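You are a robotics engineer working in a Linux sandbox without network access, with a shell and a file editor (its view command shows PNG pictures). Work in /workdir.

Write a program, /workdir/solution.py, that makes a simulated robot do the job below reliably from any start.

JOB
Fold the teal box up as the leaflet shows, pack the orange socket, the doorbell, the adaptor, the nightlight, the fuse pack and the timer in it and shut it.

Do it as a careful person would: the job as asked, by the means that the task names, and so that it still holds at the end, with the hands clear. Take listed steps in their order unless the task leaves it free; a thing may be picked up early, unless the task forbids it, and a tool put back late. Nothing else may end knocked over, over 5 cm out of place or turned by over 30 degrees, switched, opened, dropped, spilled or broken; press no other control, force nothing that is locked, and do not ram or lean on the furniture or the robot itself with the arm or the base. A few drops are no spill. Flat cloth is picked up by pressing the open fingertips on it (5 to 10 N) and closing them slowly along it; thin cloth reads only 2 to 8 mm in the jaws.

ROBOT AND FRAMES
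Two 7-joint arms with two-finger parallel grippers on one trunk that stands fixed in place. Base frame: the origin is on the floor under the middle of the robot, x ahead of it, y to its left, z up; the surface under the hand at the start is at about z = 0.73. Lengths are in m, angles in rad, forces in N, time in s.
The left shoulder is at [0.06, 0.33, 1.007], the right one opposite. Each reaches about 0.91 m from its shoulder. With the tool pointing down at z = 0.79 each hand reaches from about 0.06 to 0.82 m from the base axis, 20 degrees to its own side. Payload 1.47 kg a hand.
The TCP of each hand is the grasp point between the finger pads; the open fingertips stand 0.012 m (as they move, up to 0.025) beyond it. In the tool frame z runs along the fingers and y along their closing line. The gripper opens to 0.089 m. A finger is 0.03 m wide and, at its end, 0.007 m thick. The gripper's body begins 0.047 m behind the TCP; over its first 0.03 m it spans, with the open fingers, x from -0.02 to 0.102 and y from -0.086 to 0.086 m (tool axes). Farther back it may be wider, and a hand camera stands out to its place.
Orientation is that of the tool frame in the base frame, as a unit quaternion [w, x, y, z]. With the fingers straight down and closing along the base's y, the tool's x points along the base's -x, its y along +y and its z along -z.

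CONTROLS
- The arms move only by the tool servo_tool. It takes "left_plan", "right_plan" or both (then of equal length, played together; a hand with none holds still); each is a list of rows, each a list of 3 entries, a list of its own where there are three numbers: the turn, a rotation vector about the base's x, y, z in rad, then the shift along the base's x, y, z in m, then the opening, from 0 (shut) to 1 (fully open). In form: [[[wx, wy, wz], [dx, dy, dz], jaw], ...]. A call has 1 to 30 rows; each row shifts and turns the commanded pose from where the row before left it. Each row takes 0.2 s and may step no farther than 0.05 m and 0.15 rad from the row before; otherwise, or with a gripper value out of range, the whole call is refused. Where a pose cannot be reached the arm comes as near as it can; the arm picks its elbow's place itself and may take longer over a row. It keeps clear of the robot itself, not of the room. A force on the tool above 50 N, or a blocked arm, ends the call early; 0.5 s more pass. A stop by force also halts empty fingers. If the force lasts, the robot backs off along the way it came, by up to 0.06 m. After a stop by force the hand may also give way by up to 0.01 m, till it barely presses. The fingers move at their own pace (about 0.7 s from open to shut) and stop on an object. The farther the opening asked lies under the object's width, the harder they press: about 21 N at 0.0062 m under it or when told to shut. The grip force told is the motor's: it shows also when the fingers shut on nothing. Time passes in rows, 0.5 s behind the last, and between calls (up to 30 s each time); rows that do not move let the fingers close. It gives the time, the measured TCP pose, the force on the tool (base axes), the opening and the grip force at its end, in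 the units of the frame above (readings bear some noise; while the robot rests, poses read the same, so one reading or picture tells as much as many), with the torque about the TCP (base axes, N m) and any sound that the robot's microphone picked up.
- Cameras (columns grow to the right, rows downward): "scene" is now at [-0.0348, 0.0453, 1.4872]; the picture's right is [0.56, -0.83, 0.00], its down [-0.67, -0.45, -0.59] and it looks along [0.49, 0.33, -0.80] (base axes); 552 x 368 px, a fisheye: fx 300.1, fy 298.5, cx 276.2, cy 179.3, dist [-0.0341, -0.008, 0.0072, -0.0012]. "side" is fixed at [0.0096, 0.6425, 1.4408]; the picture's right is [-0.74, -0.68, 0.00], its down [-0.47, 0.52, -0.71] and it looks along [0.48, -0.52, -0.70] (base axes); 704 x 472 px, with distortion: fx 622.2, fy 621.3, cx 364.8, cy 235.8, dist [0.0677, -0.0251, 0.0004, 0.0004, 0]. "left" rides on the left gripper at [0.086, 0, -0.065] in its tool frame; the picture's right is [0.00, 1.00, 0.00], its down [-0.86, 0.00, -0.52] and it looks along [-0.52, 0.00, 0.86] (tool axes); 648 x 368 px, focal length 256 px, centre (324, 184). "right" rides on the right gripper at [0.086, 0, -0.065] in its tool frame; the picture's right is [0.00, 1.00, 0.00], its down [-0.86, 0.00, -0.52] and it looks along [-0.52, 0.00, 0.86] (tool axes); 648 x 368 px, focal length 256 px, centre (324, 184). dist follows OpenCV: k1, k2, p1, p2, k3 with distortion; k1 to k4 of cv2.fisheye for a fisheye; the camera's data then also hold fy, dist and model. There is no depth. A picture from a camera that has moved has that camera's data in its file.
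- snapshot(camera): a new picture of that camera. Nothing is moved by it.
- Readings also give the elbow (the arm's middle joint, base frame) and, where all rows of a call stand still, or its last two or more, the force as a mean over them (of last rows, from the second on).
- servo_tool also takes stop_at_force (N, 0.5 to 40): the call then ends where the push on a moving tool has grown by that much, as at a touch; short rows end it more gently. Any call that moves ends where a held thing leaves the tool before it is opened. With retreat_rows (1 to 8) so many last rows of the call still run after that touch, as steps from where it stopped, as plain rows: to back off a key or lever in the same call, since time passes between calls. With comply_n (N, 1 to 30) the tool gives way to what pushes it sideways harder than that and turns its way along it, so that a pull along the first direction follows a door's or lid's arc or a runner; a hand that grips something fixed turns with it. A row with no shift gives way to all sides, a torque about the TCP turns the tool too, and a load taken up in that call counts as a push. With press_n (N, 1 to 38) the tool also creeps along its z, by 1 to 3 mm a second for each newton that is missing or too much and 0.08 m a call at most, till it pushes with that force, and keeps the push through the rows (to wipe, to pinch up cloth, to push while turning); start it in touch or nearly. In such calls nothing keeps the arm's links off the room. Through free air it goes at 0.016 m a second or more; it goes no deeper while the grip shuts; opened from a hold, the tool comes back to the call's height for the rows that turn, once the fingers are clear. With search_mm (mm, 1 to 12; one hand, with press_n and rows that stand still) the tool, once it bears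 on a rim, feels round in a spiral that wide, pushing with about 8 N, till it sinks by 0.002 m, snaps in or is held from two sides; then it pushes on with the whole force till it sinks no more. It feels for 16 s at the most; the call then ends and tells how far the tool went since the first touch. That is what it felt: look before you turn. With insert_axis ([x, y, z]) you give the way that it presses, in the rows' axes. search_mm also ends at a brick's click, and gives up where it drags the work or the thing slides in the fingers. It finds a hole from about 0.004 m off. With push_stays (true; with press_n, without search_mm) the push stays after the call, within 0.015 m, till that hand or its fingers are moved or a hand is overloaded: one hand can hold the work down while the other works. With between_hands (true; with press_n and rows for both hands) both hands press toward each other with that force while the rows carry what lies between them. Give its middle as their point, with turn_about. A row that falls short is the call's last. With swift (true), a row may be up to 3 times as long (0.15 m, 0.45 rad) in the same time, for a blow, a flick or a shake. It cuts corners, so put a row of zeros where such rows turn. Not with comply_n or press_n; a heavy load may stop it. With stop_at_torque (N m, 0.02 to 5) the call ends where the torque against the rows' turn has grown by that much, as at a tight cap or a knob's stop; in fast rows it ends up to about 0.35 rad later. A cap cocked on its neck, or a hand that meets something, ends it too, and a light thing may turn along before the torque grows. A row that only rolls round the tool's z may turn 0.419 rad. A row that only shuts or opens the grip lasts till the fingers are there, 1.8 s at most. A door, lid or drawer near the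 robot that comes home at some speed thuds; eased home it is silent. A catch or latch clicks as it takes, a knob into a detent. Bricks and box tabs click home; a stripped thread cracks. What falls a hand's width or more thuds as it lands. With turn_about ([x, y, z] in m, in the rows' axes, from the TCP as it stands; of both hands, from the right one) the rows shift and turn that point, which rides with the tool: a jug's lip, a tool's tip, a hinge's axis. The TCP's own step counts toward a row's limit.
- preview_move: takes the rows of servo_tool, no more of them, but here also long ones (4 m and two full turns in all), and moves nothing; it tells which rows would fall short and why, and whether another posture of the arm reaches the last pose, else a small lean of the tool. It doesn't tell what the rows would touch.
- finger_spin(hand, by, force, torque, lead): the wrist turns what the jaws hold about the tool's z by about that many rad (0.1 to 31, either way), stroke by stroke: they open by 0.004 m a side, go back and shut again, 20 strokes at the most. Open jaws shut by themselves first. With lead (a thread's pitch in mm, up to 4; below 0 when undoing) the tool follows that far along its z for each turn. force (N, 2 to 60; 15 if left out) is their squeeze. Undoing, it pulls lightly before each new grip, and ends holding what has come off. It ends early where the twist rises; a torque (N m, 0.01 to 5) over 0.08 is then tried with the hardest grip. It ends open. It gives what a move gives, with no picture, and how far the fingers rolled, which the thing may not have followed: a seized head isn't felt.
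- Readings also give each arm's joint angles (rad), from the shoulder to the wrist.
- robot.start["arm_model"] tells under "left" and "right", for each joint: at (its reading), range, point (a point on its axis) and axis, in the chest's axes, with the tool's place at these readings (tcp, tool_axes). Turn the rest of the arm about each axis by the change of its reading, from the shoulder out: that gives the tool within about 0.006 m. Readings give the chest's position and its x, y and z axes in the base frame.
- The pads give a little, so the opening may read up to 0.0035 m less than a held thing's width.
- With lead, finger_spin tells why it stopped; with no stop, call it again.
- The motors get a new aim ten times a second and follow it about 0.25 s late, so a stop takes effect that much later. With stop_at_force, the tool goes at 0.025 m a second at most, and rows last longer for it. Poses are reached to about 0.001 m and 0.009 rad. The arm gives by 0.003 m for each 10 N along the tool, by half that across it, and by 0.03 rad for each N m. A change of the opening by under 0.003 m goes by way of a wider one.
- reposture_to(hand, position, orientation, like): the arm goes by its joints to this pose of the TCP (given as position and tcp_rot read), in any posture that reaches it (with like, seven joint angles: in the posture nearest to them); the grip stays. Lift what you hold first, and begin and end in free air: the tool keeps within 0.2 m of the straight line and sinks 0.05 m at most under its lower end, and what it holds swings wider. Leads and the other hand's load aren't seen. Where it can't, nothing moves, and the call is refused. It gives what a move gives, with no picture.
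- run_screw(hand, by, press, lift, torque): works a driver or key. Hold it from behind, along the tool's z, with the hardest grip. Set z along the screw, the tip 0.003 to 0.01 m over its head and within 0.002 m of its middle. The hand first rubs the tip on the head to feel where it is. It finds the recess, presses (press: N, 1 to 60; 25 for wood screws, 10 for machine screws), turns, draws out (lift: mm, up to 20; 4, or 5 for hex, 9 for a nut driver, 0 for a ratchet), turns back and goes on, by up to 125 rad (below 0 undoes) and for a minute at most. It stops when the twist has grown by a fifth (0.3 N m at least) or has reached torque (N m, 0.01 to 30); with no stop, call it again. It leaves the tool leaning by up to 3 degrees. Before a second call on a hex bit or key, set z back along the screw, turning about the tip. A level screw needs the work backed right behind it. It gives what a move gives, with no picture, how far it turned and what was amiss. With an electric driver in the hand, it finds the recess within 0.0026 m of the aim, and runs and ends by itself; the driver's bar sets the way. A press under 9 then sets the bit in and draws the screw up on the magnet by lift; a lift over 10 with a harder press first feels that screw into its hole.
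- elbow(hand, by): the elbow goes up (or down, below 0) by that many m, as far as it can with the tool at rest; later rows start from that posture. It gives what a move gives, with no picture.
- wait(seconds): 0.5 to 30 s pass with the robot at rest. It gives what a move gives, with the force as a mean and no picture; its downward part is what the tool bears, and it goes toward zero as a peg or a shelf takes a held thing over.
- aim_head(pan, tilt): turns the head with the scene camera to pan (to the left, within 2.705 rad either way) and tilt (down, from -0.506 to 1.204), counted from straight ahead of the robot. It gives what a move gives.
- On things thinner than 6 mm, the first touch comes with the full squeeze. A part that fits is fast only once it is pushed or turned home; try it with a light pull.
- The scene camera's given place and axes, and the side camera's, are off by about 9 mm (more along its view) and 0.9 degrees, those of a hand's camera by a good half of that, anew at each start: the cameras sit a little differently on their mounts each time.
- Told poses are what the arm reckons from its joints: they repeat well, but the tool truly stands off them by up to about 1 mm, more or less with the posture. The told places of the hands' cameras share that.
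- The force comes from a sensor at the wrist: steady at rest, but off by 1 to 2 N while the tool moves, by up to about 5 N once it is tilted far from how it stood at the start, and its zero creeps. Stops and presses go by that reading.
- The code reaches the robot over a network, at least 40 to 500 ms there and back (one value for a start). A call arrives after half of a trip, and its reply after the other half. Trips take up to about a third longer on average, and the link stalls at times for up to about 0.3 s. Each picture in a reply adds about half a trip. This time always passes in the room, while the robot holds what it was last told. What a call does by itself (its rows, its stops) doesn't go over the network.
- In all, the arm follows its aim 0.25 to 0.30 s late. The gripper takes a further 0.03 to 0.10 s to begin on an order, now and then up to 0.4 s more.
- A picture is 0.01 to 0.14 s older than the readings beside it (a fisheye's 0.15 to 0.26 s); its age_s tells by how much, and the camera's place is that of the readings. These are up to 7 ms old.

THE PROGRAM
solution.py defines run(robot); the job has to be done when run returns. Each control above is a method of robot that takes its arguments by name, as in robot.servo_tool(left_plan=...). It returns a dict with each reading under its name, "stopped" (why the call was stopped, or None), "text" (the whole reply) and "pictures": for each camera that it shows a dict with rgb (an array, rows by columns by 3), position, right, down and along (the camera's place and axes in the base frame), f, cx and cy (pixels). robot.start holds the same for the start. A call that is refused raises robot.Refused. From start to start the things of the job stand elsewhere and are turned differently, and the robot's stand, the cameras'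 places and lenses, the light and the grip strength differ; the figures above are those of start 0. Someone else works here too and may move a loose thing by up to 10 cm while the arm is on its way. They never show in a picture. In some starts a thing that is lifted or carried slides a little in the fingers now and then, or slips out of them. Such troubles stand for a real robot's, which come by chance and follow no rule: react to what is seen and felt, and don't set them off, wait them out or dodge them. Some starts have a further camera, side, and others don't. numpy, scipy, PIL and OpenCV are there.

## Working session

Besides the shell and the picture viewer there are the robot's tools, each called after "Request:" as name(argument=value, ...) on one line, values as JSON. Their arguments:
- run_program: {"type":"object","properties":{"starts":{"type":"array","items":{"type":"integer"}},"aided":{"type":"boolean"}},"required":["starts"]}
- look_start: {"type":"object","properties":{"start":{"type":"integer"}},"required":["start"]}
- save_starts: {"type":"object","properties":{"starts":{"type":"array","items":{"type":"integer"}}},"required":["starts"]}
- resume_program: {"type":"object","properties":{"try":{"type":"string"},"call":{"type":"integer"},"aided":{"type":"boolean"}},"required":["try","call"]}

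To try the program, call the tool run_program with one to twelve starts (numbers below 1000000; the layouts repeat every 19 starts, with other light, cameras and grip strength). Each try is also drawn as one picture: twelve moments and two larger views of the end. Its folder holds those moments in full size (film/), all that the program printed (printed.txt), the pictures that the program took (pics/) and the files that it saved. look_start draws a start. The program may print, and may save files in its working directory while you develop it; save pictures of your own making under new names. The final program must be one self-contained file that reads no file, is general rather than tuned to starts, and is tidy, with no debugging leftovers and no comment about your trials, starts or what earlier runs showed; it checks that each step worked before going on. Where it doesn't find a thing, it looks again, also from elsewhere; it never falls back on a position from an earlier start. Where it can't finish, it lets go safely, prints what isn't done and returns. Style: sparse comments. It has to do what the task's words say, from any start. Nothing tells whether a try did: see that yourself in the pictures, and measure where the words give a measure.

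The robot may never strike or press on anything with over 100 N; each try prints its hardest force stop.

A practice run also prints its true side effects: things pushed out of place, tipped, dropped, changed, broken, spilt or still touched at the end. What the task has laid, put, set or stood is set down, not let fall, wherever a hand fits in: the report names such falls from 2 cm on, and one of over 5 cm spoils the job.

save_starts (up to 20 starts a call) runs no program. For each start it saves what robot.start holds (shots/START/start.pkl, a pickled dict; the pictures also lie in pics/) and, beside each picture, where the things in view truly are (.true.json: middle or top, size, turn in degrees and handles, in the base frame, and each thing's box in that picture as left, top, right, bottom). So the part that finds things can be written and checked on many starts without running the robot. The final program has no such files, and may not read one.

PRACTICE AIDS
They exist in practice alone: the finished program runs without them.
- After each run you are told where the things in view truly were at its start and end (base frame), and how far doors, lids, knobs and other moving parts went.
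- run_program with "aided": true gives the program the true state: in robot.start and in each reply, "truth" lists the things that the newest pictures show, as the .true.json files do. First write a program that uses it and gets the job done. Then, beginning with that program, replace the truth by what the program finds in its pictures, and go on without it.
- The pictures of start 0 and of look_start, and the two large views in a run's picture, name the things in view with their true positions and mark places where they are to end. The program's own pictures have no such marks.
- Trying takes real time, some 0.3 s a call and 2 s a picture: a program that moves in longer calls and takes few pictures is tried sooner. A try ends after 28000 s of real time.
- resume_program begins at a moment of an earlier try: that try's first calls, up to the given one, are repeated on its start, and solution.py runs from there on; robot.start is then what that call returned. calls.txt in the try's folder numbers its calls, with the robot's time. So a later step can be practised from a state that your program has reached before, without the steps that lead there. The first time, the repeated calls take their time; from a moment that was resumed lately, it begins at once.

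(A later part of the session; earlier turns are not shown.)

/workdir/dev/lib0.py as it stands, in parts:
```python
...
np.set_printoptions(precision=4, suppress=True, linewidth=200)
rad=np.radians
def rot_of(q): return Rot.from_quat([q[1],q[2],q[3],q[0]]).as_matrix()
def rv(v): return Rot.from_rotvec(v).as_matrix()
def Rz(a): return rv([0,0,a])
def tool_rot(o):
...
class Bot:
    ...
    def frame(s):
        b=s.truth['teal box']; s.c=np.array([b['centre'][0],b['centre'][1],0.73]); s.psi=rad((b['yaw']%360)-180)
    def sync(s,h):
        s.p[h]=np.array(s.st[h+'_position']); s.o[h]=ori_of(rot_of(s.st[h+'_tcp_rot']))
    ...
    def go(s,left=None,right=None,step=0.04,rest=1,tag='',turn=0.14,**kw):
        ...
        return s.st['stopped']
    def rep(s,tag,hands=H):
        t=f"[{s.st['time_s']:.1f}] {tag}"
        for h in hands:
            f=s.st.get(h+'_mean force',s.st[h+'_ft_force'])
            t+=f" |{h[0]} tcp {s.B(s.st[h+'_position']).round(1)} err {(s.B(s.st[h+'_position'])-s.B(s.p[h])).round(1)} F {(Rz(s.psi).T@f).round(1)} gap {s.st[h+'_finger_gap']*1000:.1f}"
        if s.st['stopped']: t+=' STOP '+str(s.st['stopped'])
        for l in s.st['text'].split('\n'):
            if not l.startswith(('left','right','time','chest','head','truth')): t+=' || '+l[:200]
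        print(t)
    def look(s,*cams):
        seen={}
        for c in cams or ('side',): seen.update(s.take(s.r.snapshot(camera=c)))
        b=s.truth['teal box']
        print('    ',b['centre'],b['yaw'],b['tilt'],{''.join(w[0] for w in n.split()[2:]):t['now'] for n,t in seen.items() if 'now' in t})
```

Request:
run_program(starts=[9], aided=true)

```text
start 9: the program ran to its end; ended at 22 s after 14 calls; force stops 0; side effects: pk box is still touched; picture: runs/003_start9/film.png
truly, at the start (base frame, m): teal box middle [0.422, -0.035, 0.731], turned -175.0 degrees; orange socket middle [0.419, 0.262, 0.74], turned -180.0 degrees; teal box inside top [0.422, -0.037, 0.733], turned -175.0 degrees; doorbell middle [0.429, 0.384, 0.74], turned -91.0 degrees; adaptor middle [0.618, 0.311, 0.74], turned -179.0 degrees; nightlight middle [0.321, 0.336, 0.74], turned 120.0 degrees; fuse pack middle [0.469, 0.206, 0.74], turned -88.0 degrees; timer middle [0.543, 0.212, 0.74], turned 88.0 degrees; teal box left side middle [0.538, -0.025, 0.731], turned to 0.0 degrees (shut 90.0, open 0.0); teal box front wall middle [0.413, 0.063, 0.731], turned to -0.0 degrees (shut 90.0, open 0.0); teal box back wall middle [0.431, -0.133, 0.731], turned to -0.0 degrees (shut 90.0, open 0.0); teal box left front ear middle [0.529, 0.075, 0.731], turned to -0.0 degrees (shut 90.0, open 0.0); teal box left back ear middle [0.546, -0.122, 0.731], turned to 0.0 degrees (shut 90.0, open 0.0); teal box wall top middle [0.411, 0.091, 0.731], turned to -0.0 degrees (shut 90.0, open 0.0); teal box inner wall middle [0.408, 0.118, 0.731], turned to -0.0 degrees (shut 90.0, open 0.0); teal box right side middle [0.306, -0.045, 0.731], turned to 0.0 degrees (shut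 90.0, open 0.0)
truly, at the end (base frame, m): teal box middle [0.423, -0.035, 0.731], turned -175.0 degrees; orange socket middle [0.419, 0.262, 0.74], turned -180.0 degrees; teal box inside top [0.423, -0.037, 0.733], turned -175.0 degrees; doorbell middle [0.429, 0.384, 0.74], turned -91.0 degrees; adaptor middle [0.618, 0.311, 0.74], turned -179.0 degrees; nightlight middle [0.321, 0.336, 0.74], turned 120.0 degrees; fuse pack middle [0.469, 0.206, 0.74], turned -88.0 degrees; timer middle [0.543, 0.212, 0.74], turned 88.0 degrees; teal box right side middle [0.307, -0.046, 0.732], turned to 0.0 degrees (shut 90.0, open 0.0); teal box right back ear middle [0.316, -0.144, 0.732], turned to 0.0 degrees (shut 90.0, open 0.0); teal box front wall middle [0.414, 0.063, 0.732], turned to 0.0 degrees (shut 90.0, open 0.0); teal box wall top middle [0.412, 0.091, 0.732], turned to -0.0 degrees (shut 90.0, open 0.0); teal box left side middle [0.539, -0.025, 0.732], turned to 0.0 degrees (shut 90.0, open 0.0); teal box left front ear middle [0.529, 0.075, 0.732], turned to 0.0 degrees (shut 90.0, open 0.0); teal box inner wall middle [0.409, 0.118, 0.732], turned to -0.0 degrees (shut 90.0, open 0.0); teal box back wall middle [0.432, -0.134, 0.731], turned to 0.0 degrees (shut 90.0, open 0.0)
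truly, parts that move: teal box left side turns from 90 (shut) to 0 (open) degrees: 0 at the start, 0 to 0 on the way, 0 at the end; teal box front wall turns from 90 (shut) to 0 (open) degrees: -0 at the start, -0 to -0 on the way, 0 at the end; teal box back wall turns from 90 (shut) to 0 (open) degrees: -0 at the start, -0 to -0 on the way, 0 at the end; teal box left front ear turns from 90 (shut) to 0 (open) degrees: -0 at the start, -0 to -0 on the way, 0 at the end; teal box left back ear turns from 90 (shut) to 0 (open) degrees: 0 at the start, 0 to 0 on the way, 0 at the end; teal box wall top turns from 90 (shut) to 0 (open) degrees: -0 at the start, -0 to -0 on the way, -0 at the end; teal box inner wall turns from 90 (shut) to 0 (open) degrees: -0 at the start, -0 to -0 on the way, -0 at the end; teal box right side turns from 90 (shut) to 0 (open) degrees: 0 at the start, 0 to 0 on the way, 0 at the end
nd): the force on the tool changed by as much as was asked; the commanded pose now lies on the row's line, as far along as the tool got || stopped in row 1 (left hand): the force on the tool changed by as much as was asked; the commanded pose now lies on the row's line, as far along as the tool got
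time_s: 11.7
left_position: [0.4389, 0.0062, 0.7615]
left_tcp_rot: [0.16, 0.659, 0.72, -0.146]
left_ft_force: [0.3, 0.2, 0.7]
left_torque: [0.03, 0.01, 0.0]
left_finger_gap: 0.0
left_gripper_force: 15.5
left_joint angles: [0.122, 0.428, 0.553, 2.339, 0.658, 0.185, 1.628]
left_elbow: [0.218, 0.283, 1.2552]
right_position: [0.3668, -0.1019, 0.951]
right_tcp_rot: [-0.001, 0.738, -0.674, -0.001]
right_ft_force: [0.0, -0.2, 0.2]
right_torque: [0.01, 0.0, 0.0]
right_finger_gap: 0.0888
right_gripper_force: 0.0
right_joint angles: [0.257, -0.293, 0.356, 2.372, 0.12, 1.049, 2.019]
right_elbow: [0.0189, -0.322, 1.302]
left joints allow a turn about the tool's z of: [6.109, -1.745]
chest position: [-0.0, 0.0001, 1.0071]
chest axes: [[1.0, 0.0, 0.0], [0.0, 1.0, 0.0], [0.0, 0.0, 1.0]]
head pan, tilt: [0.272, 0.955]
stopped in row 1 (left hand): the force on the tool changed by as much as was asked; the commanded pose now lies on the row's line, as far along as the tool got
[13.1] still |l tcp [20.2 39.4 31.4] err [-0.2 -0.2 -0.1] F [ 0.1 -0.1  0.7] gap 0.0
[14.6] press |l tcp [20.2 39.4 31.3] err [-0.2 -0.2  1.8] F [-1.2  1.   4.4] gap 0.0
[16.2] still |l tcp [20.2 39.4 31.3] err [-0.2 -0.2  1.8] F [-1.2  0.9  4.3] gap 0.0
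[[ 0.0121 -0.9903  0.1385]
 [-0.9848  0.0121  0.1731]
 [-0.1731 -0.1385 -0.9751]]
[18.1] over |r tcp [-109.1  -34.1   39.1] err [-1.4 -1.5  1.3] F [ 0.1 -0.4  0. ] gap 88.8
[19.8] touch |r tcp [-107.8  -33.4   20.9] err [0. 0. 0.] F [ 0.3 -0.2  2.1] gap 88.8 STOP stopped in row 2 (right hand): the force on the tool changed by as much as was asked; the commanded pose now lies on the row's line, as far along as the tool got || stopped in row 2 (right hand): the force on the tool changed by as much as was asked; the commanded pose now lies on the row's line, as far along as the tool got
[21.3] still |r tcp [-108.2  -33.5   20.8] err [-0.4 -0.1 -0.1] F [0.6 0.5 1.6] gap 89.1
[21.3] both |l tcp [20.3 39.4 31.4] err [-0.1 -0.2  1.9] F [-0.  -0.2  0.5] gap 0.0 |r tcp [-108.2  -33.5   20.8] err [-0.4 -0.1 -0.1] F [0.6 0.5 1.6] gap 89.1
     [0.423, -0.035, 0.731] -175.0 0 {'rs': 0.0, 'rbe': 0.0, 'fw': 0.0, 'wt': -0.0, 'ls': 0.0, 'lfe': 0.0, 'iw': -0.0, 'bw': 0.0}
```

```bash
cd /workdir; cat > dev/show.py <<'E'
"show.py RUN [names or -N] : montage of a run's pictures into tmp/a.png"
import sys,glob,os,numpy as np
from PIL import Image,ImageDraw
a=sys.argv[1:]
d=sorted(glob.glob('/workdir/runs/*'))[-1] if a[0]=='last' else sorted(glob.glob('/workdir/runs/%s*'%a[0]))[0]
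fs=sorted(glob.glob(d+'/pics/*.png'))
cols=3; W=648; crop=None; sel=[]
for x in a[1:]:
    if x.startswith('c='): cols=int(x[2:])
    elif x.startswith('w='): W=int(x[2:])
    elif x.startswith('crop='): crop=tuple(map(int,x[5:].split(',')))
    elif x.startswith('-'): sel+=fs[int(x):]
    else: sel+=[f for f in fs if x in os.path.basename(f) and (x.startswith('000') or not os.path.basename(f).startswith('000'))]
ims=[]
for f in sel:
    im=Image.open(f).convert('RGB')
    if crop: im=im.crop(crop)
    im=im.resize((W,int(im.height*W/im.width)),Image.LANCZOS)
    ImageDraw.Draw(im).text((4,4),os.path.basename(f),fill=(255,255,0)); ims.append(im)
h=max(i.height for i in ims); cols=min(cols,len(ims))
o=Image.new('RGB',(W*cols,h*-(-len(ims)//cols)))
for k,im in enumerate(ims): o.paste(im,(k%cols*W,k//cols*h))
o.save('/workdir/tmp/a.png'); print(d,len(ims),o.size)
E
python3 dev/show.py last -4 c=2 w=700; head -5 runs/003*/printed.txt | cut -c1-200
```

```text
/workdir/runs/003_start9 4 (1400, 938)
[8.3] up |l tcp [  0.3 149.2 199.8] err [ 0.3 -0.8 -0.2] F [-0.2 -0.5 -0.3] gap 0.0 |r tcp [-60.9 -61.9 221. ] err [-0.9 -1.9  1. ] F [-0.1 -0.2  0. ] gap 88.8
[10.2] over |l tcp [19.1 39.3 39.9] err [-0.9 -0.7 -0.1] F [-0.2 -0.3  0. ] gap 0.0
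[11.7] touch |l tcp [20.4 39.6 31.5] err [0. 0. 0.] F [0.3 0.2 0.7] gap 0.0 STOP stopped in row 1 (left hand): the force on the tool changed by as much as was asked; the commanded pose now lies on the
time_s: 11.7
left_position: [0.4389, 0.0062, 0.7615]
```

View /workdir/tmp/a.png

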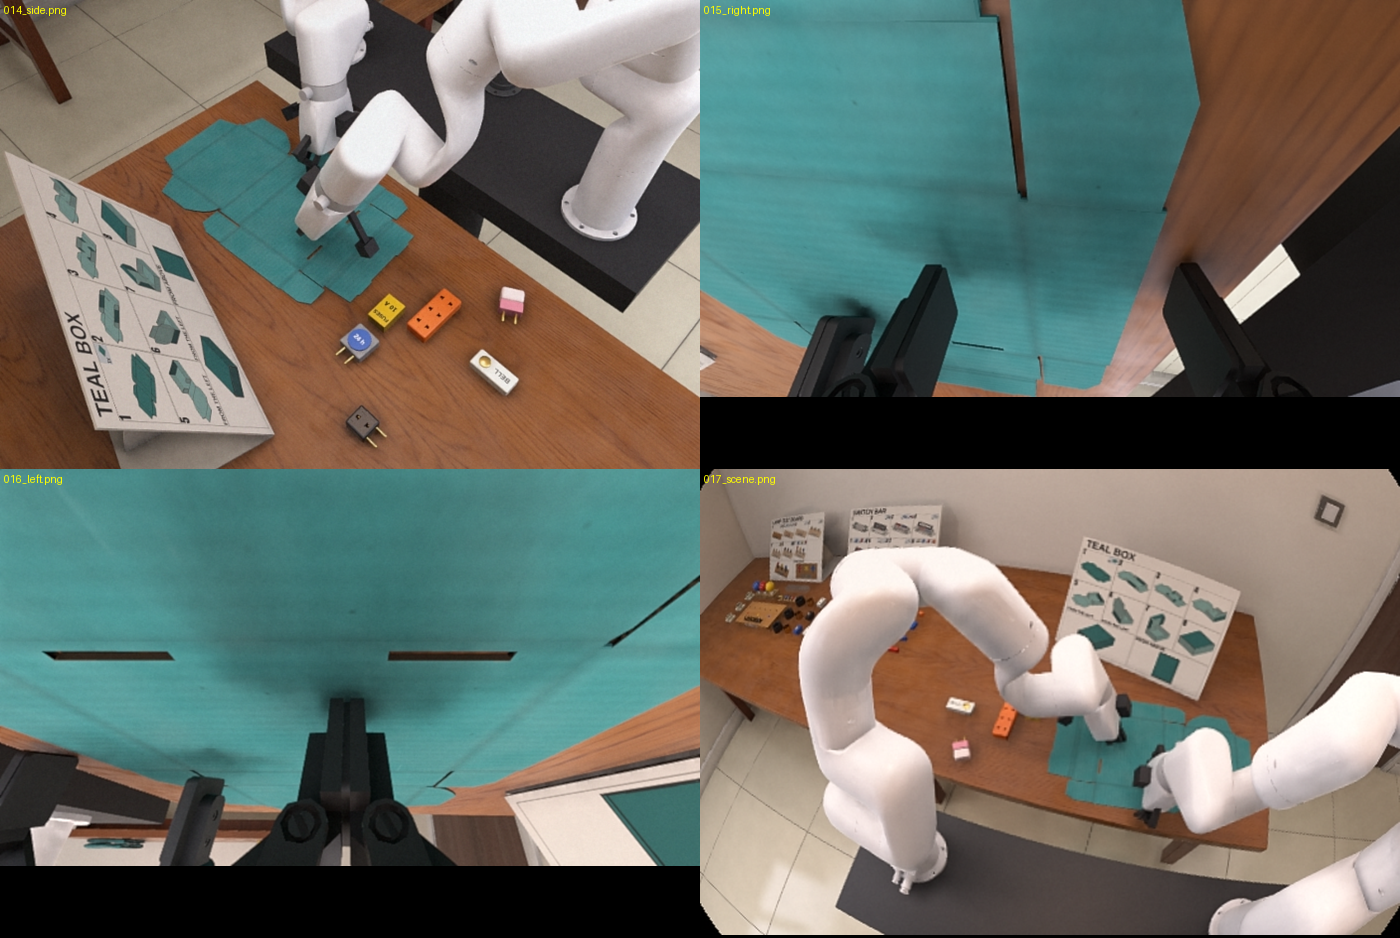

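```bash
cd /workdir; python3 - <<'E'
s=open('dev/lib0.py').read()
s=s.replace("""        if s.st['stopped']: t+=' STOP '+str(s.st['stopped'])
""","")
s=s.replace("t+=' || '+l[:200]","t+=' || '+l[:110]")
s=s.replace("""    def rep(s""","""    def press(s,h,n,rows=4,**kw):
        s.st=s.r.servo_tool(**{h+'_plan':[[[0,0,0],[0,0,0],float(s.j[h])]]*rows},press_n=n,push_stays=True,insert_axis=[0,0,-1],**kw)
        s.sync(h); s.rep('press',[h])
    def rel(s,h,d,j=None):
        return [(s.p[h]+Rz(s.psi)@np.array(d)/1000,s.o[h],s.j[h] if j is None else j)]
    def rep(s""")
open('dev/lib0.py','w').write(s)
E
cat > dev/e1.py <<'E'
def run(robot):
    b=Bot(robot); b.frame()
    P=b.pose
    oL=(90,0,25); oR=(-90,0,0)
    b.go(left=[(*P((0,150,200),oL),0)],right=[(*P((-60,-60,220),oR),1)],tag='up')
    b.go(left=[(*P((20,40,40),oL),0)],tag='over')
    b.go(left=[(*P((20,40,10),oL),0)],tag='touch',stop_at_force=3)
    b.press('left',12)
    oR=(-90,-8,-5)
    tip=(0,44.4,12)
    b.go(right=[(*P((-148,-30,60),oR,tip),1),(*P((-148,-30,15),oR,tip),1)],tag='over')
    b.go(right=[(*P((-148,-30,-5),oR,tip),1)],tag='touch',stop_at_force=3)
    b.go(right=b.rel('right',(0,0,0.5)),rest=3); b.rep('both')
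    b.go(right=b.rel('right',(14,0,0)),stop_at_force=3,step=0.002,tag='edge')
    b.go(right=b.rel('right',(0,0,0)),rest=3); b.rep('both')
    p0=b.p['right'].copy()
    for a in (5,10,20,30,45,60):
        d=np.array([48.5-48*np.cos(rad(a)),0,48*np.sin(rad(a))])
        b.go(right=[(p0+Rz(b.psi)@d/1000,b.o['right'],1)],rest=2,step=0.003,tag=f'a{a}'); b.rep('',['left'])
        b.look('side')
    b.look('right')
    b.go(right=b.rel('right',(-30,0,0)),rest=3)
    b.look('side')
    robot.wait(seconds=10)
    b.look('side')
E
cat dev/lib0.py dev/e1.py > solution.py
```

```text
(no output)
```

Request:
run_program(starts=[9], aided=true)

```text
start 9: the program ran to its end; ended at 45 s after 27 calls; force stops 0; side effects: pk box is still touched; picture: runs/004_start9/film.png
truly, at the start (base frame, m): teal box middle [0.422, -0.035, 0.731], turned -175.0 degrees; orange socket middle [0.419, 0.262, 0.74], turned -180.0 degrees; teal box inside top [0.422, -0.037, 0.733], turned -175.0 degrees; doorbell middle [0.429, 0.384, 0.74], turned -91.0 degrees; adaptor middle [0.618, 0.311, 0.74], turned -179.0 degrees; nightlight middle [0.321, 0.336, 0.74], turned 120.0 degrees; fuse pack middle [0.469, 0.206, 0.74], turned -88.0 degrees; timer middle [0.543, 0.212, 0.74], turned 88.0 degrees; teal box left side middle [0.538, -0.025, 0.731], turned to 0.0 degrees (shut 90.0, open 0.0); teal box front wall middle [0.413, 0.063, 0.731], turned to -0.0 degrees (shut 90.0, open 0.0); teal box back wall middle [0.431, -0.133, 0.731], turned to -0.0 degrees (shut 90.0, open 0.0); teal box left front ear middle [0.529, 0.075, 0.731], turned to -0.0 degrees (shut 90.0, open 0.0); teal box left back ear middle [0.546, -0.122, 0.731], turned to 0.0 degrees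 (shut 90.0, open 0.0); teal box wall top middle [0.411, 0.091, 0.731], turned to -0.0 degrees (shut 90.0, open 0.0); teal box inner wall middle [0.408, 0.118, 0.731], turned to -0.0 degrees (shut 90.0, open 0.0); teal box right side middle [0.306, -0.045, 0.731], turned to 0.0 degrees (shut 90.0, open 0.0)
truly, at the end (base frame, m): teal box middle [0.423, -0.036, 0.731], turned -175.0 degrees; orange socket middle [0.419, 0.262, 0.74], turned -180.0 degrees; teal box inside top [0.423, -0.037, 0.733], turned -175.0 degrees; doorbell middle [0.429, 0.384, 0.74], turned -91.0 degrees; adaptor middle [0.618, 0.311, 0.74], turned -179.0 degrees; nightlight middle [0.321, 0.336, 0.74], turned 120.0 degrees; fuse pack middle [0.469, 0.206, 0.74], turned -88.0 degrees; timer middle [0.543, 0.212, 0.74], turned 88.0 degrees; teal box right side middle [0.308, -0.046, 0.731], turned to 0.0 degrees (shut 90.0, open 0.0); teal box front wall middle [0.415, 0.063, 0.731], turned to 0.0 degrees (shut 90.0, open 0.0); teal box right back ear middle [0.316, -0.144, 0.732], turned to 0.0 degrees (shut 90.0, open 0.0); teal box wall top middle [0.412, 0.09, 0.732], turned to -0.0 degrees (shut 90.0, open 0.0); teal box left side middle [0.539, -0.025, 0.731], turned to 0.0 degrees (shut 90.0, open 0.0); teal box left front ear middle [0.53, 0.074, 0.732], turned to 0.0 degrees (shut 90.0, open 0.0); teal box inner wall middle [0.41, 0.118, 0.732], turned to -0.0 degrees (shut 90.0, open 0.0); teal box back wall middle [0.432, -0.134, 0.731], turned to 0.0 degrees (shut 90.0, open 0.0)
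truly, parts that move: teal box left side turns from 90 (shut) to 0 (open) degrees: 0 at the start, 0 to 0 on the way, 0 at the end; teal box front wall turns from 90 (shut) to 0 (open) degrees: -0 at the start, -0 to -0 on the way, 0 at the end; teal box back wall turns from 90 (shut) to 0 (open) degrees: -0 at the start, -0 to -0 on the way, 0 at the end; teal box left front ear turns from 90 (shut) to 0 (open) degrees: -0 at the start, -0 to -0 on the way, 0 at the end; teal box left back ear turns from 90 (shut) to 0 (open) degrees: 0 at the start, 0 to 0 on the way, 0 at the end; teal box wall top turns from 90 (shut) to 0 (open) degrees: -0 at the start, -0 to -0 on the way, -0 at the end; teal box inner wall turns from 90 (shut) to 0 (open) degrees: -0 at the start, -0 to -0 on the way, -0 at the end; teal box right side turns from 90 (shut) to 0 (open) degrees: 0 at the start, 0 to 0 on the way, 0 at the end
 [-106.   -33.    19.7] err [ 0.1 -0.   0.2] F [ 0.8 -0.5  1.3] gap 88.8
[21.0] both |l tcp [20.6 39.1 31. ] err [ 0.3 -0.2  0. ] F [-3.3  2.7 12.2] gap 0.0 |r tcp [-106.   -33.    19.7] err [ 0.1 -0.   0.2] F [ 0.8 -0.5  1.3] gap 88.8
[22.5] a5 |r tcp [-105.1  -33.4   24.3] err [ 0.3 -0.4  0.6] F [ 0.1 -0.4 -0. ] gap 88.8
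[22.5]  |l tcp [20.6 39.1 31. ] err [ 0.3 -0.2  0. ] F [-3.3  2.7 12.2] gap 0.0
     [0.423, -0.036, 0.731] -175.0 0 {'rs': 0.0, 'fw': 0.0, 'rbe': 0.0, 'wt': -0.0, 'ls': 0.0, 'lfe': 0.0, 'iw': -0.0, 'bw': 0.0}
[24.2] a10 |r tcp [-105.4  -32.9   28.8] err [-0.5  0.   1. ] F [0.1 0.2 0.1] gap 88.8
[24.2]  |l tcp [20.6 39.1 31. ] err [ 0.3 -0.2  0. ] F [-3.3  2.7 12.1] gap 0.0
     [0.423, -0.036, 0.731] -175.0 0 {'rs': 0.0, 'fw': 0.0, 'rbe': 0.0, 'wt': -0.0, 'ls': 0.0, 'lfe': 0.0, 'iw': -0.0, 'bw': 0.0}
[26.1] a20 |r tcp [-102.9  -33.1   36.4] err [-0.2 -0.1  0.5] F [-0.2  0.2 -0.1] gap 88.8
[26.1]  |l tcp [20.7 39.  31. ] err [ 0.4 -0.2  0. ] F [-3.2  2.8 12. ] gap 0.0
     [0.423, -0.036, 0.731] -175.0 0 {'rs': 0.0, 'fw': 0.0, 'rbe': 0.0, 'wt': -0.0, 'ls': 0.0, 'lfe': 0.0, 'iw': -0.0, 'bw': 0.0}
[28.0] a30 |r tcp [-99.5 -33.   44.2] err [-0.3  0.   0.7] F [ 0.1 -0.   0.2] gap 88.8
[28.0]  |l tcp [20.7 38.7 31. ] err [ 0.4 -0.5  0. ] F [-3.   2.6 12. ] gap 0.0
     [0.423, -0.036, 0.731] -175.0 0 {'rs': 0.0, 'fw': 0.0, 'rbe': 0.0, 'wt': -0.0, 'ls': 0.0, 'lfe': 0.0, 'iw': -0.0, 'bw': 0.0}
[30.3] a45 |r tcp [-91.5 -33.   53.9] err [-0.  -0.1  0.5] F [ 0.2 -0.1 -0.1] gap 88.8
[30.3]  |l tcp [20.8 38.7 31. ] err [ 0.5 -0.5  0. ] F [-3.   2.6 12.1] gap 0.0
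     [0.423, -0.036, 0.731] -175.0 0 {'rs': 0.0, 'fw': 0.0, 'rbe': 0.0, 'wt': -0.0, 'ls': 0.0, 'lfe': 0.0, 'iw': -0.0, 'bw': 0.0}
[32.5] a60 |r tcp [-81.2 -33.1  62.1] err [ 0.4 -0.2  1. ] F [ 0.  -0.1  0.1] gap 88.8
[32.5]  |l tcp [20.8 38.7 31. ] err [ 0.5 -0.5  0. ] F [-3.   2.5 12. ] gap 0.0
     [0.423, -0.036, 0.731] -175.0 0 {'fw': 0.0, 'rs': 0.0, 'wt': -0.0, 'rbe': 0.0, 'ls': 0.0, 'lfe': 0.0, 'iw': -0.0, 'bw': 0.0}
     [0.423, -0.036, 0.731] -175.0 0 {'fw': 0.0, 'rs': 0.0, 'wt': -0.0, 'rbe': 0.0, 'ls': 0.0, 'lfe': 0.0, 'iw': -0.0, 'bw': 0.0}
[34.4]  |r tcp [-110.8  -33.3   61.6] err [ 0.8 -0.3  0.5] F [-0.1 -0.4  0.1] gap 88.8
     [0.423, -0.036, 0.731] -175.0 0 {'rs': 0.0, 'fw': 0.0, 'rbe': 0.0, 'wt': -0.0, 'ls': 0.0, 'lfe': 0.0, 'iw': -0.0, 'bw': 0.0}
     [0.423, -0.036, 0.731] -175.0 0 {'rs': 0.0, 'fw': 0.0, 'rbe': 0.0, 'wt': -0.0, 'ls': 0.0, 'lfe': 0.0, 'iw': -0.0, 'bw': 0.0}
```

```bash
cd /workdir; cat $(ls -d runs/* | tail -1)/printed.txt | cut -c1-220
```

```text
[8.3] up |l tcp [  0.3 149.2 199.8] err [ 0.3 -0.8 -0.2] F [-0.2 -0.5 -0.3] gap 0.0 |r tcp [-60.9 -61.9 221. ] err [-0.9 -1.9  1. ] F [-0.1 -0.2  0. ] gap 88.8
[10.2] over |l tcp [19.1 39.3 39.9] err [-0.9 -0.7 -0.1] F [-0.2 -0.3  0. ] gap 0.0
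[11.7] touch |l tcp [20.4 39.6 31.5] err [0. 0. 0.] F [0.3 0.2 0.7] gap 0.0 || stopped in row 1 (left hand): the force on the tool changed by as much as was asked; the commanded pose now li
[13.1] press |l tcp [20.3 39.3 31. ] err [0. 0. 0.] F [-3.3  2.9 10.9] gap 0.0
[15.2] over |r tcp [-106.5  -33.2   34.1] err [-0.8 -1.9  1.1] F [-0.  -0.4 -0.3] gap 88.8
[16.8] touch |r tcp [-106.9  -32.3   19.7] err [0. 0. 0.] F [ 0.4 -0.3  1.5] gap 88.8 || stopped in row 2 (right hand): the force on the tool changed by as much as was asked; the commanded pose now l
[18.3]  |r tcp [-106.7  -32.6   19.9] err [ 0.2 -0.3 -0.3] F [0.  1.3 2.5] gap 88.8
[18.3] both |l tcp [20.5 39.2 31. ] err [ 0.2 -0.1  0. ] F [-3.3  2.8 12.3] gap 0.0 |r tcp [-106.7  -32.6   19.9] err [ 0.2 -0.3 -0.3] F [0.  1.3 2.5] gap 88.8
[19.5] edge |r tcp [-106.1  -33.    19.5] err [0. 0. 0.] F [ 0.7 -0.7  1.3] gap 89.1 || stopped in row 3 (right hand): the force on the tool changed by as much as was asked; the commanded pose now l
[21.0]  |r tcp [-106.   -33.    19.7] err [ 0.1 -0.   0.2] F [ 0.8 -0.5  1.3] gap 88.8
[21.0] both |l tcp [20.6 39.1 31. ] err [ 0.3 -0.2  0. ] F [-3.3  2.7 12.2] gap 0.0 |r tcp [-106.   -33.    19.7] err [ 0.1 -0.   0.2] F [ 0.8 -0.5  1.3] gap 88.8
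[22.5] a5 |r tcp [-105.1  -33.4   24.3] err [ 0.3 -0.4  0.6] F [ 0.1 -0.4 -0. ] gap 88.8
[22.5]  |l tcp [20.6 39.1 31. ] err [ 0.3 -0.2  0. ] F [-3.3  2.7 12.2] gap 0.0
     [0.423, -0.036, 0.731] -175.0 0 {'rs': 0.0, 'fw': 0.0, 'rbe': 0.0, 'wt': -0.0, 'ls': 0.0, 'lfe': 0.0, 'iw': -0.0, 'bw': 0.0}
[24.2] a10 |r tcp [-105.4  -32.9   28.8] err [-0.5  0.   1. ] F [0.1 0.2 0.1] gap 88.8
[24.2]  |l tcp [20.6 39.1 31. ] err [ 0.3 -0.2  0. ] F [-3.3  2.7 12.1] gap 0.0
     [0.423, -0.036, 0.731] -175.0 0 {'rs': 0.0, 'fw': 0.0, 'rbe': 0.0, 'wt': -0.0, 'ls': 0.0, 'lfe': 0.0, 'iw': -0.0, 'bw': 0.0}
[26.1] a20 |r tcp [-102.9  -33.1   36.4] err [-0.2 -0.1  0.5] F [-0.2  0.2 -0.1] gap 88.8
[26.1]  |l tcp [20.7 39.  31. ] err [ 0.4 -0.2  0. ] F [-3.2  2.8 12. ] gap 0.0
     [0.423, -0.036, 0.731] -175.0 0 {'rs': 0.0, 'fw': 0.0, 'rbe': 0.0, 'wt': -0.0, 'ls': 0.0, 'lfe': 0.0, 'iw': -0.0, 'bw': 0.0}
[28.0] a30 |r tcp [-99.5 -33.   44.2] err [-0.3  0.   0.7] F [ 0.1 -0.   0.2] gap 88.8
[28.0]  |l tcp [20.7 38.7 31. ] err [ 0.4 -0.5  0. ] F [-3.   2.6 12. ] gap 0.0
     [0.423, -0.036, 0.731] -175.0 0 {'rs': 0.0, 'fw': 0.0, 'rbe': 0.0, 'wt': -0.0, 'ls': 0.0, 'lfe': 0.0, 'iw': -0.0, 'bw': 0.0}
[30.3] a45 |r tcp [-91.5 -33.   53.9] err [-0.  -0.1  0.5] F [ 0.2 -0.1 -0.1] gap 88.8
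[30.3]  |l tcp [20.8 38.7 31. ] err [ 0.5 -0.5  0. ] F [-3.   2.6 12.1] gap 0.0
     [0.423, -0.036, 0.731] -175.0 0 {'rs': 0.0, 'fw': 0.0, 'rbe': 0.0, 'wt': -0.0, 'ls': 0.0, 'lfe': 0.0, 'iw': -0.0, 'bw': 0.0}
[32.5] a60 |r tcp [-81.2 -33.1  62.1] err [ 0.4 -0.2  1. ] F [ 0.  -0.1  0.1] gap 88.8
[32.5]  |l tcp [20.8 38.7 31. ] err [ 0.5 -0.5  0. ] F [-3.   2.5 12. ] gap 0.0
     [0.423, -0.036, 0.731] -175.0 0 {'fw': 0.0, 'rs': 0.0, 'wt': -0.0, 'rbe': 0.0, 'ls': 0.0, 'lfe': 0.0, 'iw': -0.0, 'bw': 0.0}
     [0.423, -0.036, 0.731] -175.0 0 {'fw': 0.0, 'rs': 0.0, 'wt': -0.0, 'rbe': 0.0, 'ls': 0.0, 'lfe': 0.0, 'iw': -0.0, 'bw': 0.0}
[34.4]  |r tcp [-110.8  -33.3   61.6] err [ 0.8 -0.3  0.5] F [-0.1 -0.4  0.1] gap 88.8
     [0.423, -0.036, 0.731] -175.0 0 {'rs': 0.0, 'fw': 0.0, 'rbe': 0.0, 'wt': -0.0, 'ls': 0.0, 'lfe': 0.0, 'iw': -0.0, 'bw': 0.0}
     [0.423, -0.036, 0.731] -175.0 0 {'rs': 0.0, 'fw': 0.0, 'rbe': 0.0, 'wt': -0.0, 'ls': 0.0, 'lfe': 0.0, 'iw': -0.0, 'bw': 0.0}
```

```bash
cd /workdir; python3 - <<'E'
s=open('dev/lib0.py').read()
s=s.replace("rad=np.radians\n","""rad=np.radians
def log(*a):
    with open('log.txt','a') as f: print(*a,file=f)
""")
s=s.replace("        print(t)","        log(t)").replace("print('    ',b[","log('    ',b[")
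s=s.replace("t+=' || '+l[:110]","t+=' || '+('touch' if 'as much as was asked' in l else l[:200])")
s=s.replace("if 'now' in t})","if 'now' in t and abs(t['now'])>0.5})")
open('dev/lib0.py','w').write(s)
E
cat > dev/L <<'E'
#!/bin/bash
d=$(ls -d /workdir/runs/* | tail -1); cat $d/log.txt | cut -c1-${1:-220} | sed 's/  */ /g; s/\[ /[/g'; tail -5 $d/printed.txt; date
E
chmod +x dev/L
cat > dev/e1.py <<'E'
def run(robot):
    b=Bot(robot); b.frame()
    P=b.pose
    oL=(90,0,25); oR=(-90,0,0)
    b.go(left=[(*P((0,150,200),oL),0)],right=[(*P((-60,-60,220),oR),1)],tag='up')
    b.go(left=[(*P((20,40,40),oL),0)],tag='over')
    b.go(left=[(*P((20,40,10),oL),0)],tag='touch',stop_at_force=3)
    b.press('left',12)
    oR=(-90,-5,0)
    tip=(0,44.4,12)
    b.go(right=[(*P((-148,-30,60),oR,tip),1),(*P((-148,-30,15),oR,tip),1)],tag='over')
    b.go(right=[(*P((-148,-30,-5),oR,tip),1)],tag='touch',stop_at_force=3)
    b.go(right=b.rel('right',(0,0,1.0)),rest=3)
    b.go(right=b.rel('right',(4,0,0)),rest=3)
    for k in range(10):
        b.go(right=b.rel('right',(1,0,0)),rest=3)
        if (Rz(b.psi).T@b.st['right_mean force'])[0]<-4: break
    b.look('right')
    p0=b.p['right'].copy()
    for a in (2,5,10,20,30,45,60):
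        d=np.array([48.5-48.5*np.cos(rad(a)),0,48.5*np.sin(rad(a))])
        b.go(right=[(p0+Rz(b.psi)@d/1000,b.o['right'],1)],rest=2,step=0.003,tag=f'a{a}')
        b.look('side')
    b.look('right')
    b.go(right=b.rel('right',(-30,0,0)),rest=3)
    b.look('side')
    robot.wait(seconds=10)
    b.look('side')
E
cat dev/lib0.py dev/e1.py > solution.py
```

```text
(no output)
```

Request:
run_program(starts=[9], aided=true)

```text
start 9: the program ran to its end; ended at 61 s after 39 calls; force stops 0; side effects: pk box is still touched; picture: runs/005_start9/film.png
truly, at the start (base frame, m): teal box middle [0.422, -0.035, 0.731], turned -175.0 degrees; orange socket middle [0.419, 0.262, 0.74], turned -180.0 degrees; teal box inside top [0.422, -0.037, 0.733], turned -175.0 degrees; doorbell middle [0.429, 0.384, 0.74], turned -91.0 degrees; adaptor middle [0.618, 0.311, 0.74], turned -179.0 degrees; nightlight middle [0.321, 0.336, 0.74], turned 120.0 degrees; fuse pack middle [0.469, 0.206, 0.74], turned -88.0 degrees; timer middle [0.543, 0.212, 0.74], turned 88.0 degrees; teal box left side middle [0.538, -0.025, 0.731], turned to 0.0 degrees (shut 90.0, open 0.0); teal box front wall middle [0.413, 0.063, 0.731], turned to -0.0 degrees (shut 90.0, open 0.0); teal box back wall middle [0.431, -0.133, 0.731], turned to -0.0 degrees (shut 90.0, open 0.0); teal box left front ear middle [0.529, 0.075, 0.731], turned to -0.0 degrees (shut 90.0, open 0.0); teal box left back ear middle [0.546, -0.122, 0.731], turned to 0.0 degrees (shut 90.0, open 0.0); teal box wall top middle [0.411, 0.091, 0.731], turned to -0.0 degrees (shut 90.0, open 0.0); teal box inner wall middle [0.408, 0.118, 0.731], turned to -0.0 degrees (shut 90.0, open 0.0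); teal box right side middle [0.306, -0.045, 0.731], turned to 0.0 degrees (shut 90.0, open 0.0)
truly, at the end (base frame, m): teal box middle [0.423, -0.036, 0.731], turned -175.0 degrees; orange socket middle [0.419, 0.262, 0.74], turned -180.0 degrees; teal box inside top [0.424, -0.038, 0.733], turned -175.0 degrees; doorbell middle [0.429, 0.384, 0.74], turned -91.0 degrees; adaptor middle [0.618, 0.311, 0.74], turned -179.0 degrees; nightlight middle [0.321, 0.336, 0.74], turned 120.0 degrees; fuse pack middle [0.469, 0.206, 0.74], turned -88.0 degrees; timer middle [0.543, 0.212, 0.74], turned 88.0 degrees; teal box right side middle [0.308, -0.046, 0.731], turned to 0.0 degrees (shut 90.0, open 0.0); teal box front wall middle [0.415, 0.063, 0.731], turned to 0.0 degrees (shut 90.0, open 0.0); teal box right back ear middle [0.317, -0.144, 0.732], turned to 0.1 degrees (shut 90.0, open 0.0); teal box wall top middle [0.412, 0.09, 0.732], turned to -0.0 degrees (shut 90.0, open 0.0); teal box left side middle [0.539, -0.026, 0.731], turned to 0.0 degrees (shut 90.0, open 0.0); teal box left front ear middle [0.53, 0.074, 0.732], turned to 0.0 degrees (shut 90.0, open 0.0); teal box inner wall middle [0.41, 0.118, 0.732], turned to -0.0 degrees (shut 90.0, open 0.0); teal box back wall middle [0.432, -0.134, 0.731], turned to 0.0 degrees (shut 90.0, open 0.0)
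truly, parts that move: teal box left side turns from 90 (shut) to 0 (open) degrees: 0 at the start, 0 to 0 on the way, 0 at the end; teal box front wall turns from 90 (shut) to 0 (open) degrees: -0 at the start, -0 to -0 on the way, 0 at the end; teal box back wall turns from 90 (shut) to 0 (open) degrees: -0 at the start, -0 to -0 on the way, 0 at the end; teal box left front ear turns from 90 (shut) to 0 (open) degrees: -0 at the start, -0 to -0 on the way, 0 at the end; teal box left back ear turns from 90 (shut) to 0 (open) degrees: 0 at the start, 0 to 0 on the way, 0 at the end; teal box wall top turns from 90 (shut) to 0 (open) degrees: -0 at the start, -0 to -0 on the way, -0 at the end; teal box inner wall turns from 90 (shut) to 0 (open) degrees: -0 at the start, -0 to -0 on the way, -0 at the end; teal box right side turns from 90 (shut) to 0 (open) degrees: 0 at the start, 0 to 0 on the way, 0 at the end
```

```bash
/workdir/dev/L
```

```text
[8.3] up |l tcp [0.3 149.2 199.8] err [0.3 -0.8 -0.2] F [-0.2 -0.5 -0.3] gap 0.0 |r tcp [-60.9 -61.9 221. ] err [-0.9 -1.9 1. ] F [-0.1 -0.2 0. ] gap 88.8
[10.2] over |l tcp [19.1 39.3 39.9] err [-0.9 -0.7 -0.1] F [-0.2 -0.3 0. ] gap 0.0
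[11.7] touch |l tcp [20.4 39.6 31.5] err [0. 0. 0.] F [0.3 0.2 0.7] gap 0.0 || touch
[13.1] press |l tcp [20.3 39.3 31. ] err [0. 0. 0.] F [-3.3 2.9 10.9] gap 0.0
[15.2] over |r tcp [-106. -31.7 32.3] err [-1.1 -1.7 1.5] F [0.1 -0.4 -0.2] gap 88.8
[16.9] touch |r tcp [-106. -31. 16.2] err [0. 0. 0.] F [0.1 -0.2 2.3] gap 88.8 || touch
[18.4] |r tcp [-106.2 -31.4 17.3] err [-0.2 -0.4 0.1] F [-0. -0.2 0.2] gap 88.8
[19.9] |r tcp [-101.9 -31.4 16.3] err [0.1 -0.5 -0.9] F [0.1 -0.5 0.1] gap 88.8
[21.3] |r tcp [-100.9 -31.2 16.6] err [0.1 -0.2 -0.6] F [0. -0.3 0.1] gap 88.8
[22.8] |r tcp [-100.1 -31.9 16.6] err [-0.1 -0.9 -0.6] F [0. -0.4 -0. ] gap 88.8
[24.3] |r tcp [-99.1 -31.7 16.6] err [-0.1 -0.7 -0.6] F [-0. 0.1 0.2] gap 88.8
[25.8] |r tcp [-98.3 -31.6 16.8] err [-0.3 -0.6 -0.4] F [-0.1 -0.2 0.2] gap 88.8
[27.3] |r tcp [-96.6 -31.3 17. ] err [0.4 -0.3 -0.2] F [0. 0. -0.] gap 88.8
[28.8] |r tcp [-95.8 -31.8 17. ] err [0.2 -0.8 -0.2] F [-0.5 0.3 0.3] gap 88.8
[30.2] |r tcp [-94.4 -31.4 18.2] err [0.6 -0.4 1. ] F [-1.5 -0.5 1.1] gap 88.8
[31.7] |r tcp [-93.8 -30.9 18.3] err [0.2 0. 1.1] F [-2. -1.2 4. ] gap 88.8
[33.2] |r tcp [-92.9 -31.1 18.5] err [0.1 -0.1 1.3] F [-2. -0.1 3.6] gap 88.8
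[34.7] |r tcp [-92.7 -31.1 18. ] err [-0.7 -0.2 0.8] F [-3.7 -0.8 6.8] gap 89.1
 [0.423, -0.036, 0.731] -175.0 0 {}
[36.2] a2 |r tcp [-91.8 -31.1 19. ] err [0.2 -0.1 0.1] F [-0.6 -0. 1.4] gap 88.8
 [0.423, -0.036, 0.731] -175.0 0 {}
[37.6] a5 |r tcp [-92.2 -31. 21.1] err [-0.3 -0. -0.3] F [-0.2 -0.1 0.1] gap 88.8
 [0.423, -0.036, 0.731] -175.0 0 {}
[39.3] a10 |r tcp [-91. -31.6 25.7] err [0.3 -0.6 0.1] F [-0. -0.3 0.2] gap 88.8
 [0.423, -0.036, 0.731] -175.0 0 {}
[41.2] a20 |r tcp [-88.8 -31.2 33.6] err [0.3 -0.2 -0.2] F [0.1 -0.2 -0.2] gap 88.8
 [0.423, -0.036, 0.731] -175.0 0 {}
[43.1] a30 |r tcp [-85. -32. 41.6] err [0.5 -1. 0.1] F [0.1 -0.1 -0.3] gap 88.8
 [0.423, -0.036, 0.731] -175.0 0 {}
[45.4] a45 |r tcp [-77.3 -31.5 51.2] err [0.5 -0.5 -0.3] F [0.1 -0.2 0.1] gap 88.8
 [0.423, -0.036, 0.731] -175.0 0 {}
[47.7] a60 |r tcp [-67.7 -31.3 59.2] err [0.1 -0.3 -0. ] F [0.2 -0.4 0.1] gap 88.8
 [0.423, -0.036, 0.731] -175.0 0 {}
 [0.423, -0.036, 0.731] -175.0 0 {}
[49.5] |r tcp [-97.7 -31.3 58.9] err [0.1 -0.3 -0.3] F [-0.3 -0.1 0.3] gap 88.8
 [0.423, -0.036, 0.731] -175.0 0 {}
 [0.423, -0.036, 0.731] -175.0 0 {}
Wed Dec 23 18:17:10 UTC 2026
```

```bash
cd /workdir; cat > dev/e2.py <<'E'
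def run(robot):
    b=Bot(robot); b.frame()
    P=b.pose
    # left camera looks horizontally along -v
    oL=(90,0,59)
    cam=(86,0,-65)
    b.go(left=[(*P((0,260,200),oL,cam),1)],right=[(*P((0,-60,220),(-90,0,0)),1)],tag='up')
    for (dv,dz,du,az,j) in [(190,-5,0,-90,1),(190,-5,0,-90,0),(240,30,0,-90,1),(240,30,0,-90,0),(240,30,0,0,0)]:
        b.go(left=[(*P((du,dv-60,200+dz),oL,cam),1)],right=[(*P((0,-60,200),(az,0,0)),j)],rest=5)
        log(b.st['right_position'],b.st['right_tcp_rot'])
        b.look('left')
E
cat dev/lib0.py dev/e2.py > solution.py
```

```text
(no output)
```

Request:
run_program(starts=[9], aided=true)

```text
start 9: the program ran to its end; ended at 23 s after 12 calls; force stops 0; side effects: none; picture: runs/006_start9/film.png
truly, at the start (base frame, m): teal box middle [0.422, -0.035, 0.731], turned -175.0 degrees; orange socket middle [0.419, 0.262, 0.74], turned -180.0 degrees; teal box inside top [0.422, -0.037, 0.733], turned -175.0 degrees; doorbell middle [0.429, 0.384, 0.74], turned -91.0 degrees; adaptor middle [0.618, 0.311, 0.74], turned -179.0 degrees; nightlight middle [0.321, 0.336, 0.74], turned 120.0 degrees; fuse pack middle [0.469, 0.206, 0.74], turned -88.0 degrees; timer middle [0.543, 0.212, 0.74], turned 88.0 degrees; teal box left side middle [0.538, -0.025, 0.731], turned to 0.0 degrees (shut 90.0, open 0.0); teal box front wall middle [0.413, 0.063, 0.731], turned to -0.0 degrees (shut 90.0, open 0.0); teal box back wall middle [0.431, -0.133, 0.731], turned to -0.0 degrees (shut 90.0, open 0.0); teal box left front ear middle [0.529, 0.075, 0.731], turned to -0.0 degrees (shut 90.0, open 0.0); teal box left back ear middle [0.546, -0.122, 0.731], turned to 0.0 degrees (shut 90.0, open 0.0);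 teal box wall top middle [0.411, 0.091, 0.731], turned to -0.0 degrees (shut 90.0, open 0.0); teal box inner wall middle [0.408, 0.118, 0.731], turned to -0.0 degrees (shut 90.0, open 0.0); teal box right side middle [0.306, -0.045, 0.731], turned to 0.0 degrees (shut 90.0, open 0.0)
truly, at the end (base frame, m): teal box middle [0.422, -0.035, 0.731], turned -175.0 degrees; orange socket middle [0.419, 0.262, 0.74], turned -180.0 degrees; teal box inside top [0.422, -0.037, 0.733], turned -175.0 degrees; doorbell middle [0.429, 0.384, 0.74], turned -91.0 degrees; adaptor middle [0.618, 0.311, 0.74], turned -179.0 degrees; nightlight middle [0.321, 0.336, 0.74], turned 120.0 degrees; fuse pack middle [0.469, 0.206, 0.74], turned -88.0 degrees; timer middle [0.543, 0.212, 0.74], turned 88.0 degrees; teal box back wall middle [0.431, -0.133, 0.731], turned to -0.0 degrees (shut 90.0, open 0.0); teal box left back ear middle [0.546, -0.122, 0.731], turned to 0.0 degrees (shut 90.0, open 0.0); teal box right back ear middle [0.315, -0.143, 0.731], turned to 0.0 degrees (shut 90.0, open 0.0); teal box left side middle [0.538, -0.025, 0.731], turned to 0.0 degrees (shut 90.0, open 0.0); teal box right side middle [0.306, -0.045, 0.731], turned to 0.0 degrees (shut 90.0, open 0.0); teal box lid middle [0.439, -0.226, 0.731], turned to 0.0 degrees (shut 90.0, open 0.0); teal box front wall middle [0.413, 0.063, 0.731], turned to -0.0 degrees (shut 90.0, open 0.0); teal box left lid wing middle [0.545, -0.22, 0.731], turned to 0.0 degrees (shut 90.0, open 0.0)
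truly, parts that move: teal box left side turns from 90 (shut) to 0 (open) degrees: 0 at the start, 0 to 0 on the way, 0 at the end; teal box front wall turns from 90 (shut) to 0 (open) degrees: -0 at the start, -0 to -0 on the way, -0 at the end; teal box back wall turns from 90 (shut) to 0 (open) degrees: -0 at the start, -0 to -0 on the way, -0 at the end; teal box left front ear turns from 90 (shut) to 0 (open) degrees: -0 at the start, -0 to -0 on the way, -0 at the end; teal box left back ear turns from 90 (shut) to 0 (open) degrees: 0 at the start, 0 to 0 on the way, 0 at the end; teal box wall top turns from 90 (shut) to 0 (open) degrees: -0 at the start, -0 to -0 on the way, -0 at the end; teal box inner wall turns from 90 (shut) to 0 (open) degrees: -0 at the start, -0 to -0 on the way, -0 at the end; teal box right side turns from 90 (shut) to 0 (open) degrees: 0 at the start, 0 to 0 on the way, 0 at the end
```

```bash
cd /workdir; dev/L; python3 dev/show.py last -5 c=3
```

```text
[8.3] up |l tcp [1.3 160.9 240. ] err [1.3 0.9 -0.2] F [0.2 -0.6 -0.4] gap 88.8 |r tcp [0.7 -60.2 220.3] err [0.7 -0.2 0.3] F [0.2 -0.3 0.2] gap 88.8
[10.8] |l tcp [0.2 30.4 234.9] err [0.2 0.4 -0.3] F [0.2 -0.3 0.2] gap 88.8 |r tcp [0.6 -60.3 200.5] err [0.6 -0.3 0.5] F [0.1 0. -0.1] gap 88.8
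[0.4279, -0.095, 0.9305] [-0.001, 0.738, -0.674, -0.001]
 [0.422, -0.035, 0.731] -175.0 0 {}
[13.5] |l tcp [0.3 30.6 234.9] err [0.3 0.6 -0.3] F [0.1 0. 0.2] gap 88.8 |r tcp [0.6 -60.3 200.5] err [0.6 -0.3 0.5] F [0.1 0.1 -0. ] gap 0.0
[0.4279, -0.095, 0.9305] [-0.001, 0.738, -0.674, -0.001]
 [0.422, -0.035, 0.731] -175.0 0 {}
[15.8] |l tcp [0.6 80.4 269.7] err [0.6 0.4 -0.5] F [-0.3 -0.3 0.2] gap 88.8 |r tcp [0.7 -60.3 200.5] err [0.7 -0.3 0.5] F [-0.1 -0.3 -0.4] gap 88.8
[0.428, -0.095, 0.9305] [-0.001, 0.738, -0.674, -0.001]
 [0.422, -0.035, 0.731] -175.0 0 {}
[18.7] |l tcp [0.6 80.4 269.7] err [0.6 0.4 -0.5] F [0.2 -0.4 -0.2] gap 88.8 |r tcp [0.7 -60.3 200.5] err [0.7 -0.3 0.5] F [-0.3 -0.2 -0.4] gap 0.0
[0.428, -0.095, 0.9305] [-0.001, 0.738, -0.674, -0.001]
 [0.422, -0.035, 0.731] -175.0 0 {}
[23.0] |l tcp [0.6 80.4 269.7] err [0.6 0.4 -0.5] F [0.1 -0.3 -0.1] gap 88.8 |r tcp [1. -60. 200.2] err [1. -0. 0.2] F [0.1 -0.3 -0.1] gap 0.0
[0.4282, -0.0947, 0.9302] [-0.001, 0.999, 0.045, -0.001]
 [0.422, -0.035, 0.731] -175.0 0 {}
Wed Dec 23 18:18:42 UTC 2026
/workdir/runs/006_start9 5 (1944, 736)
```

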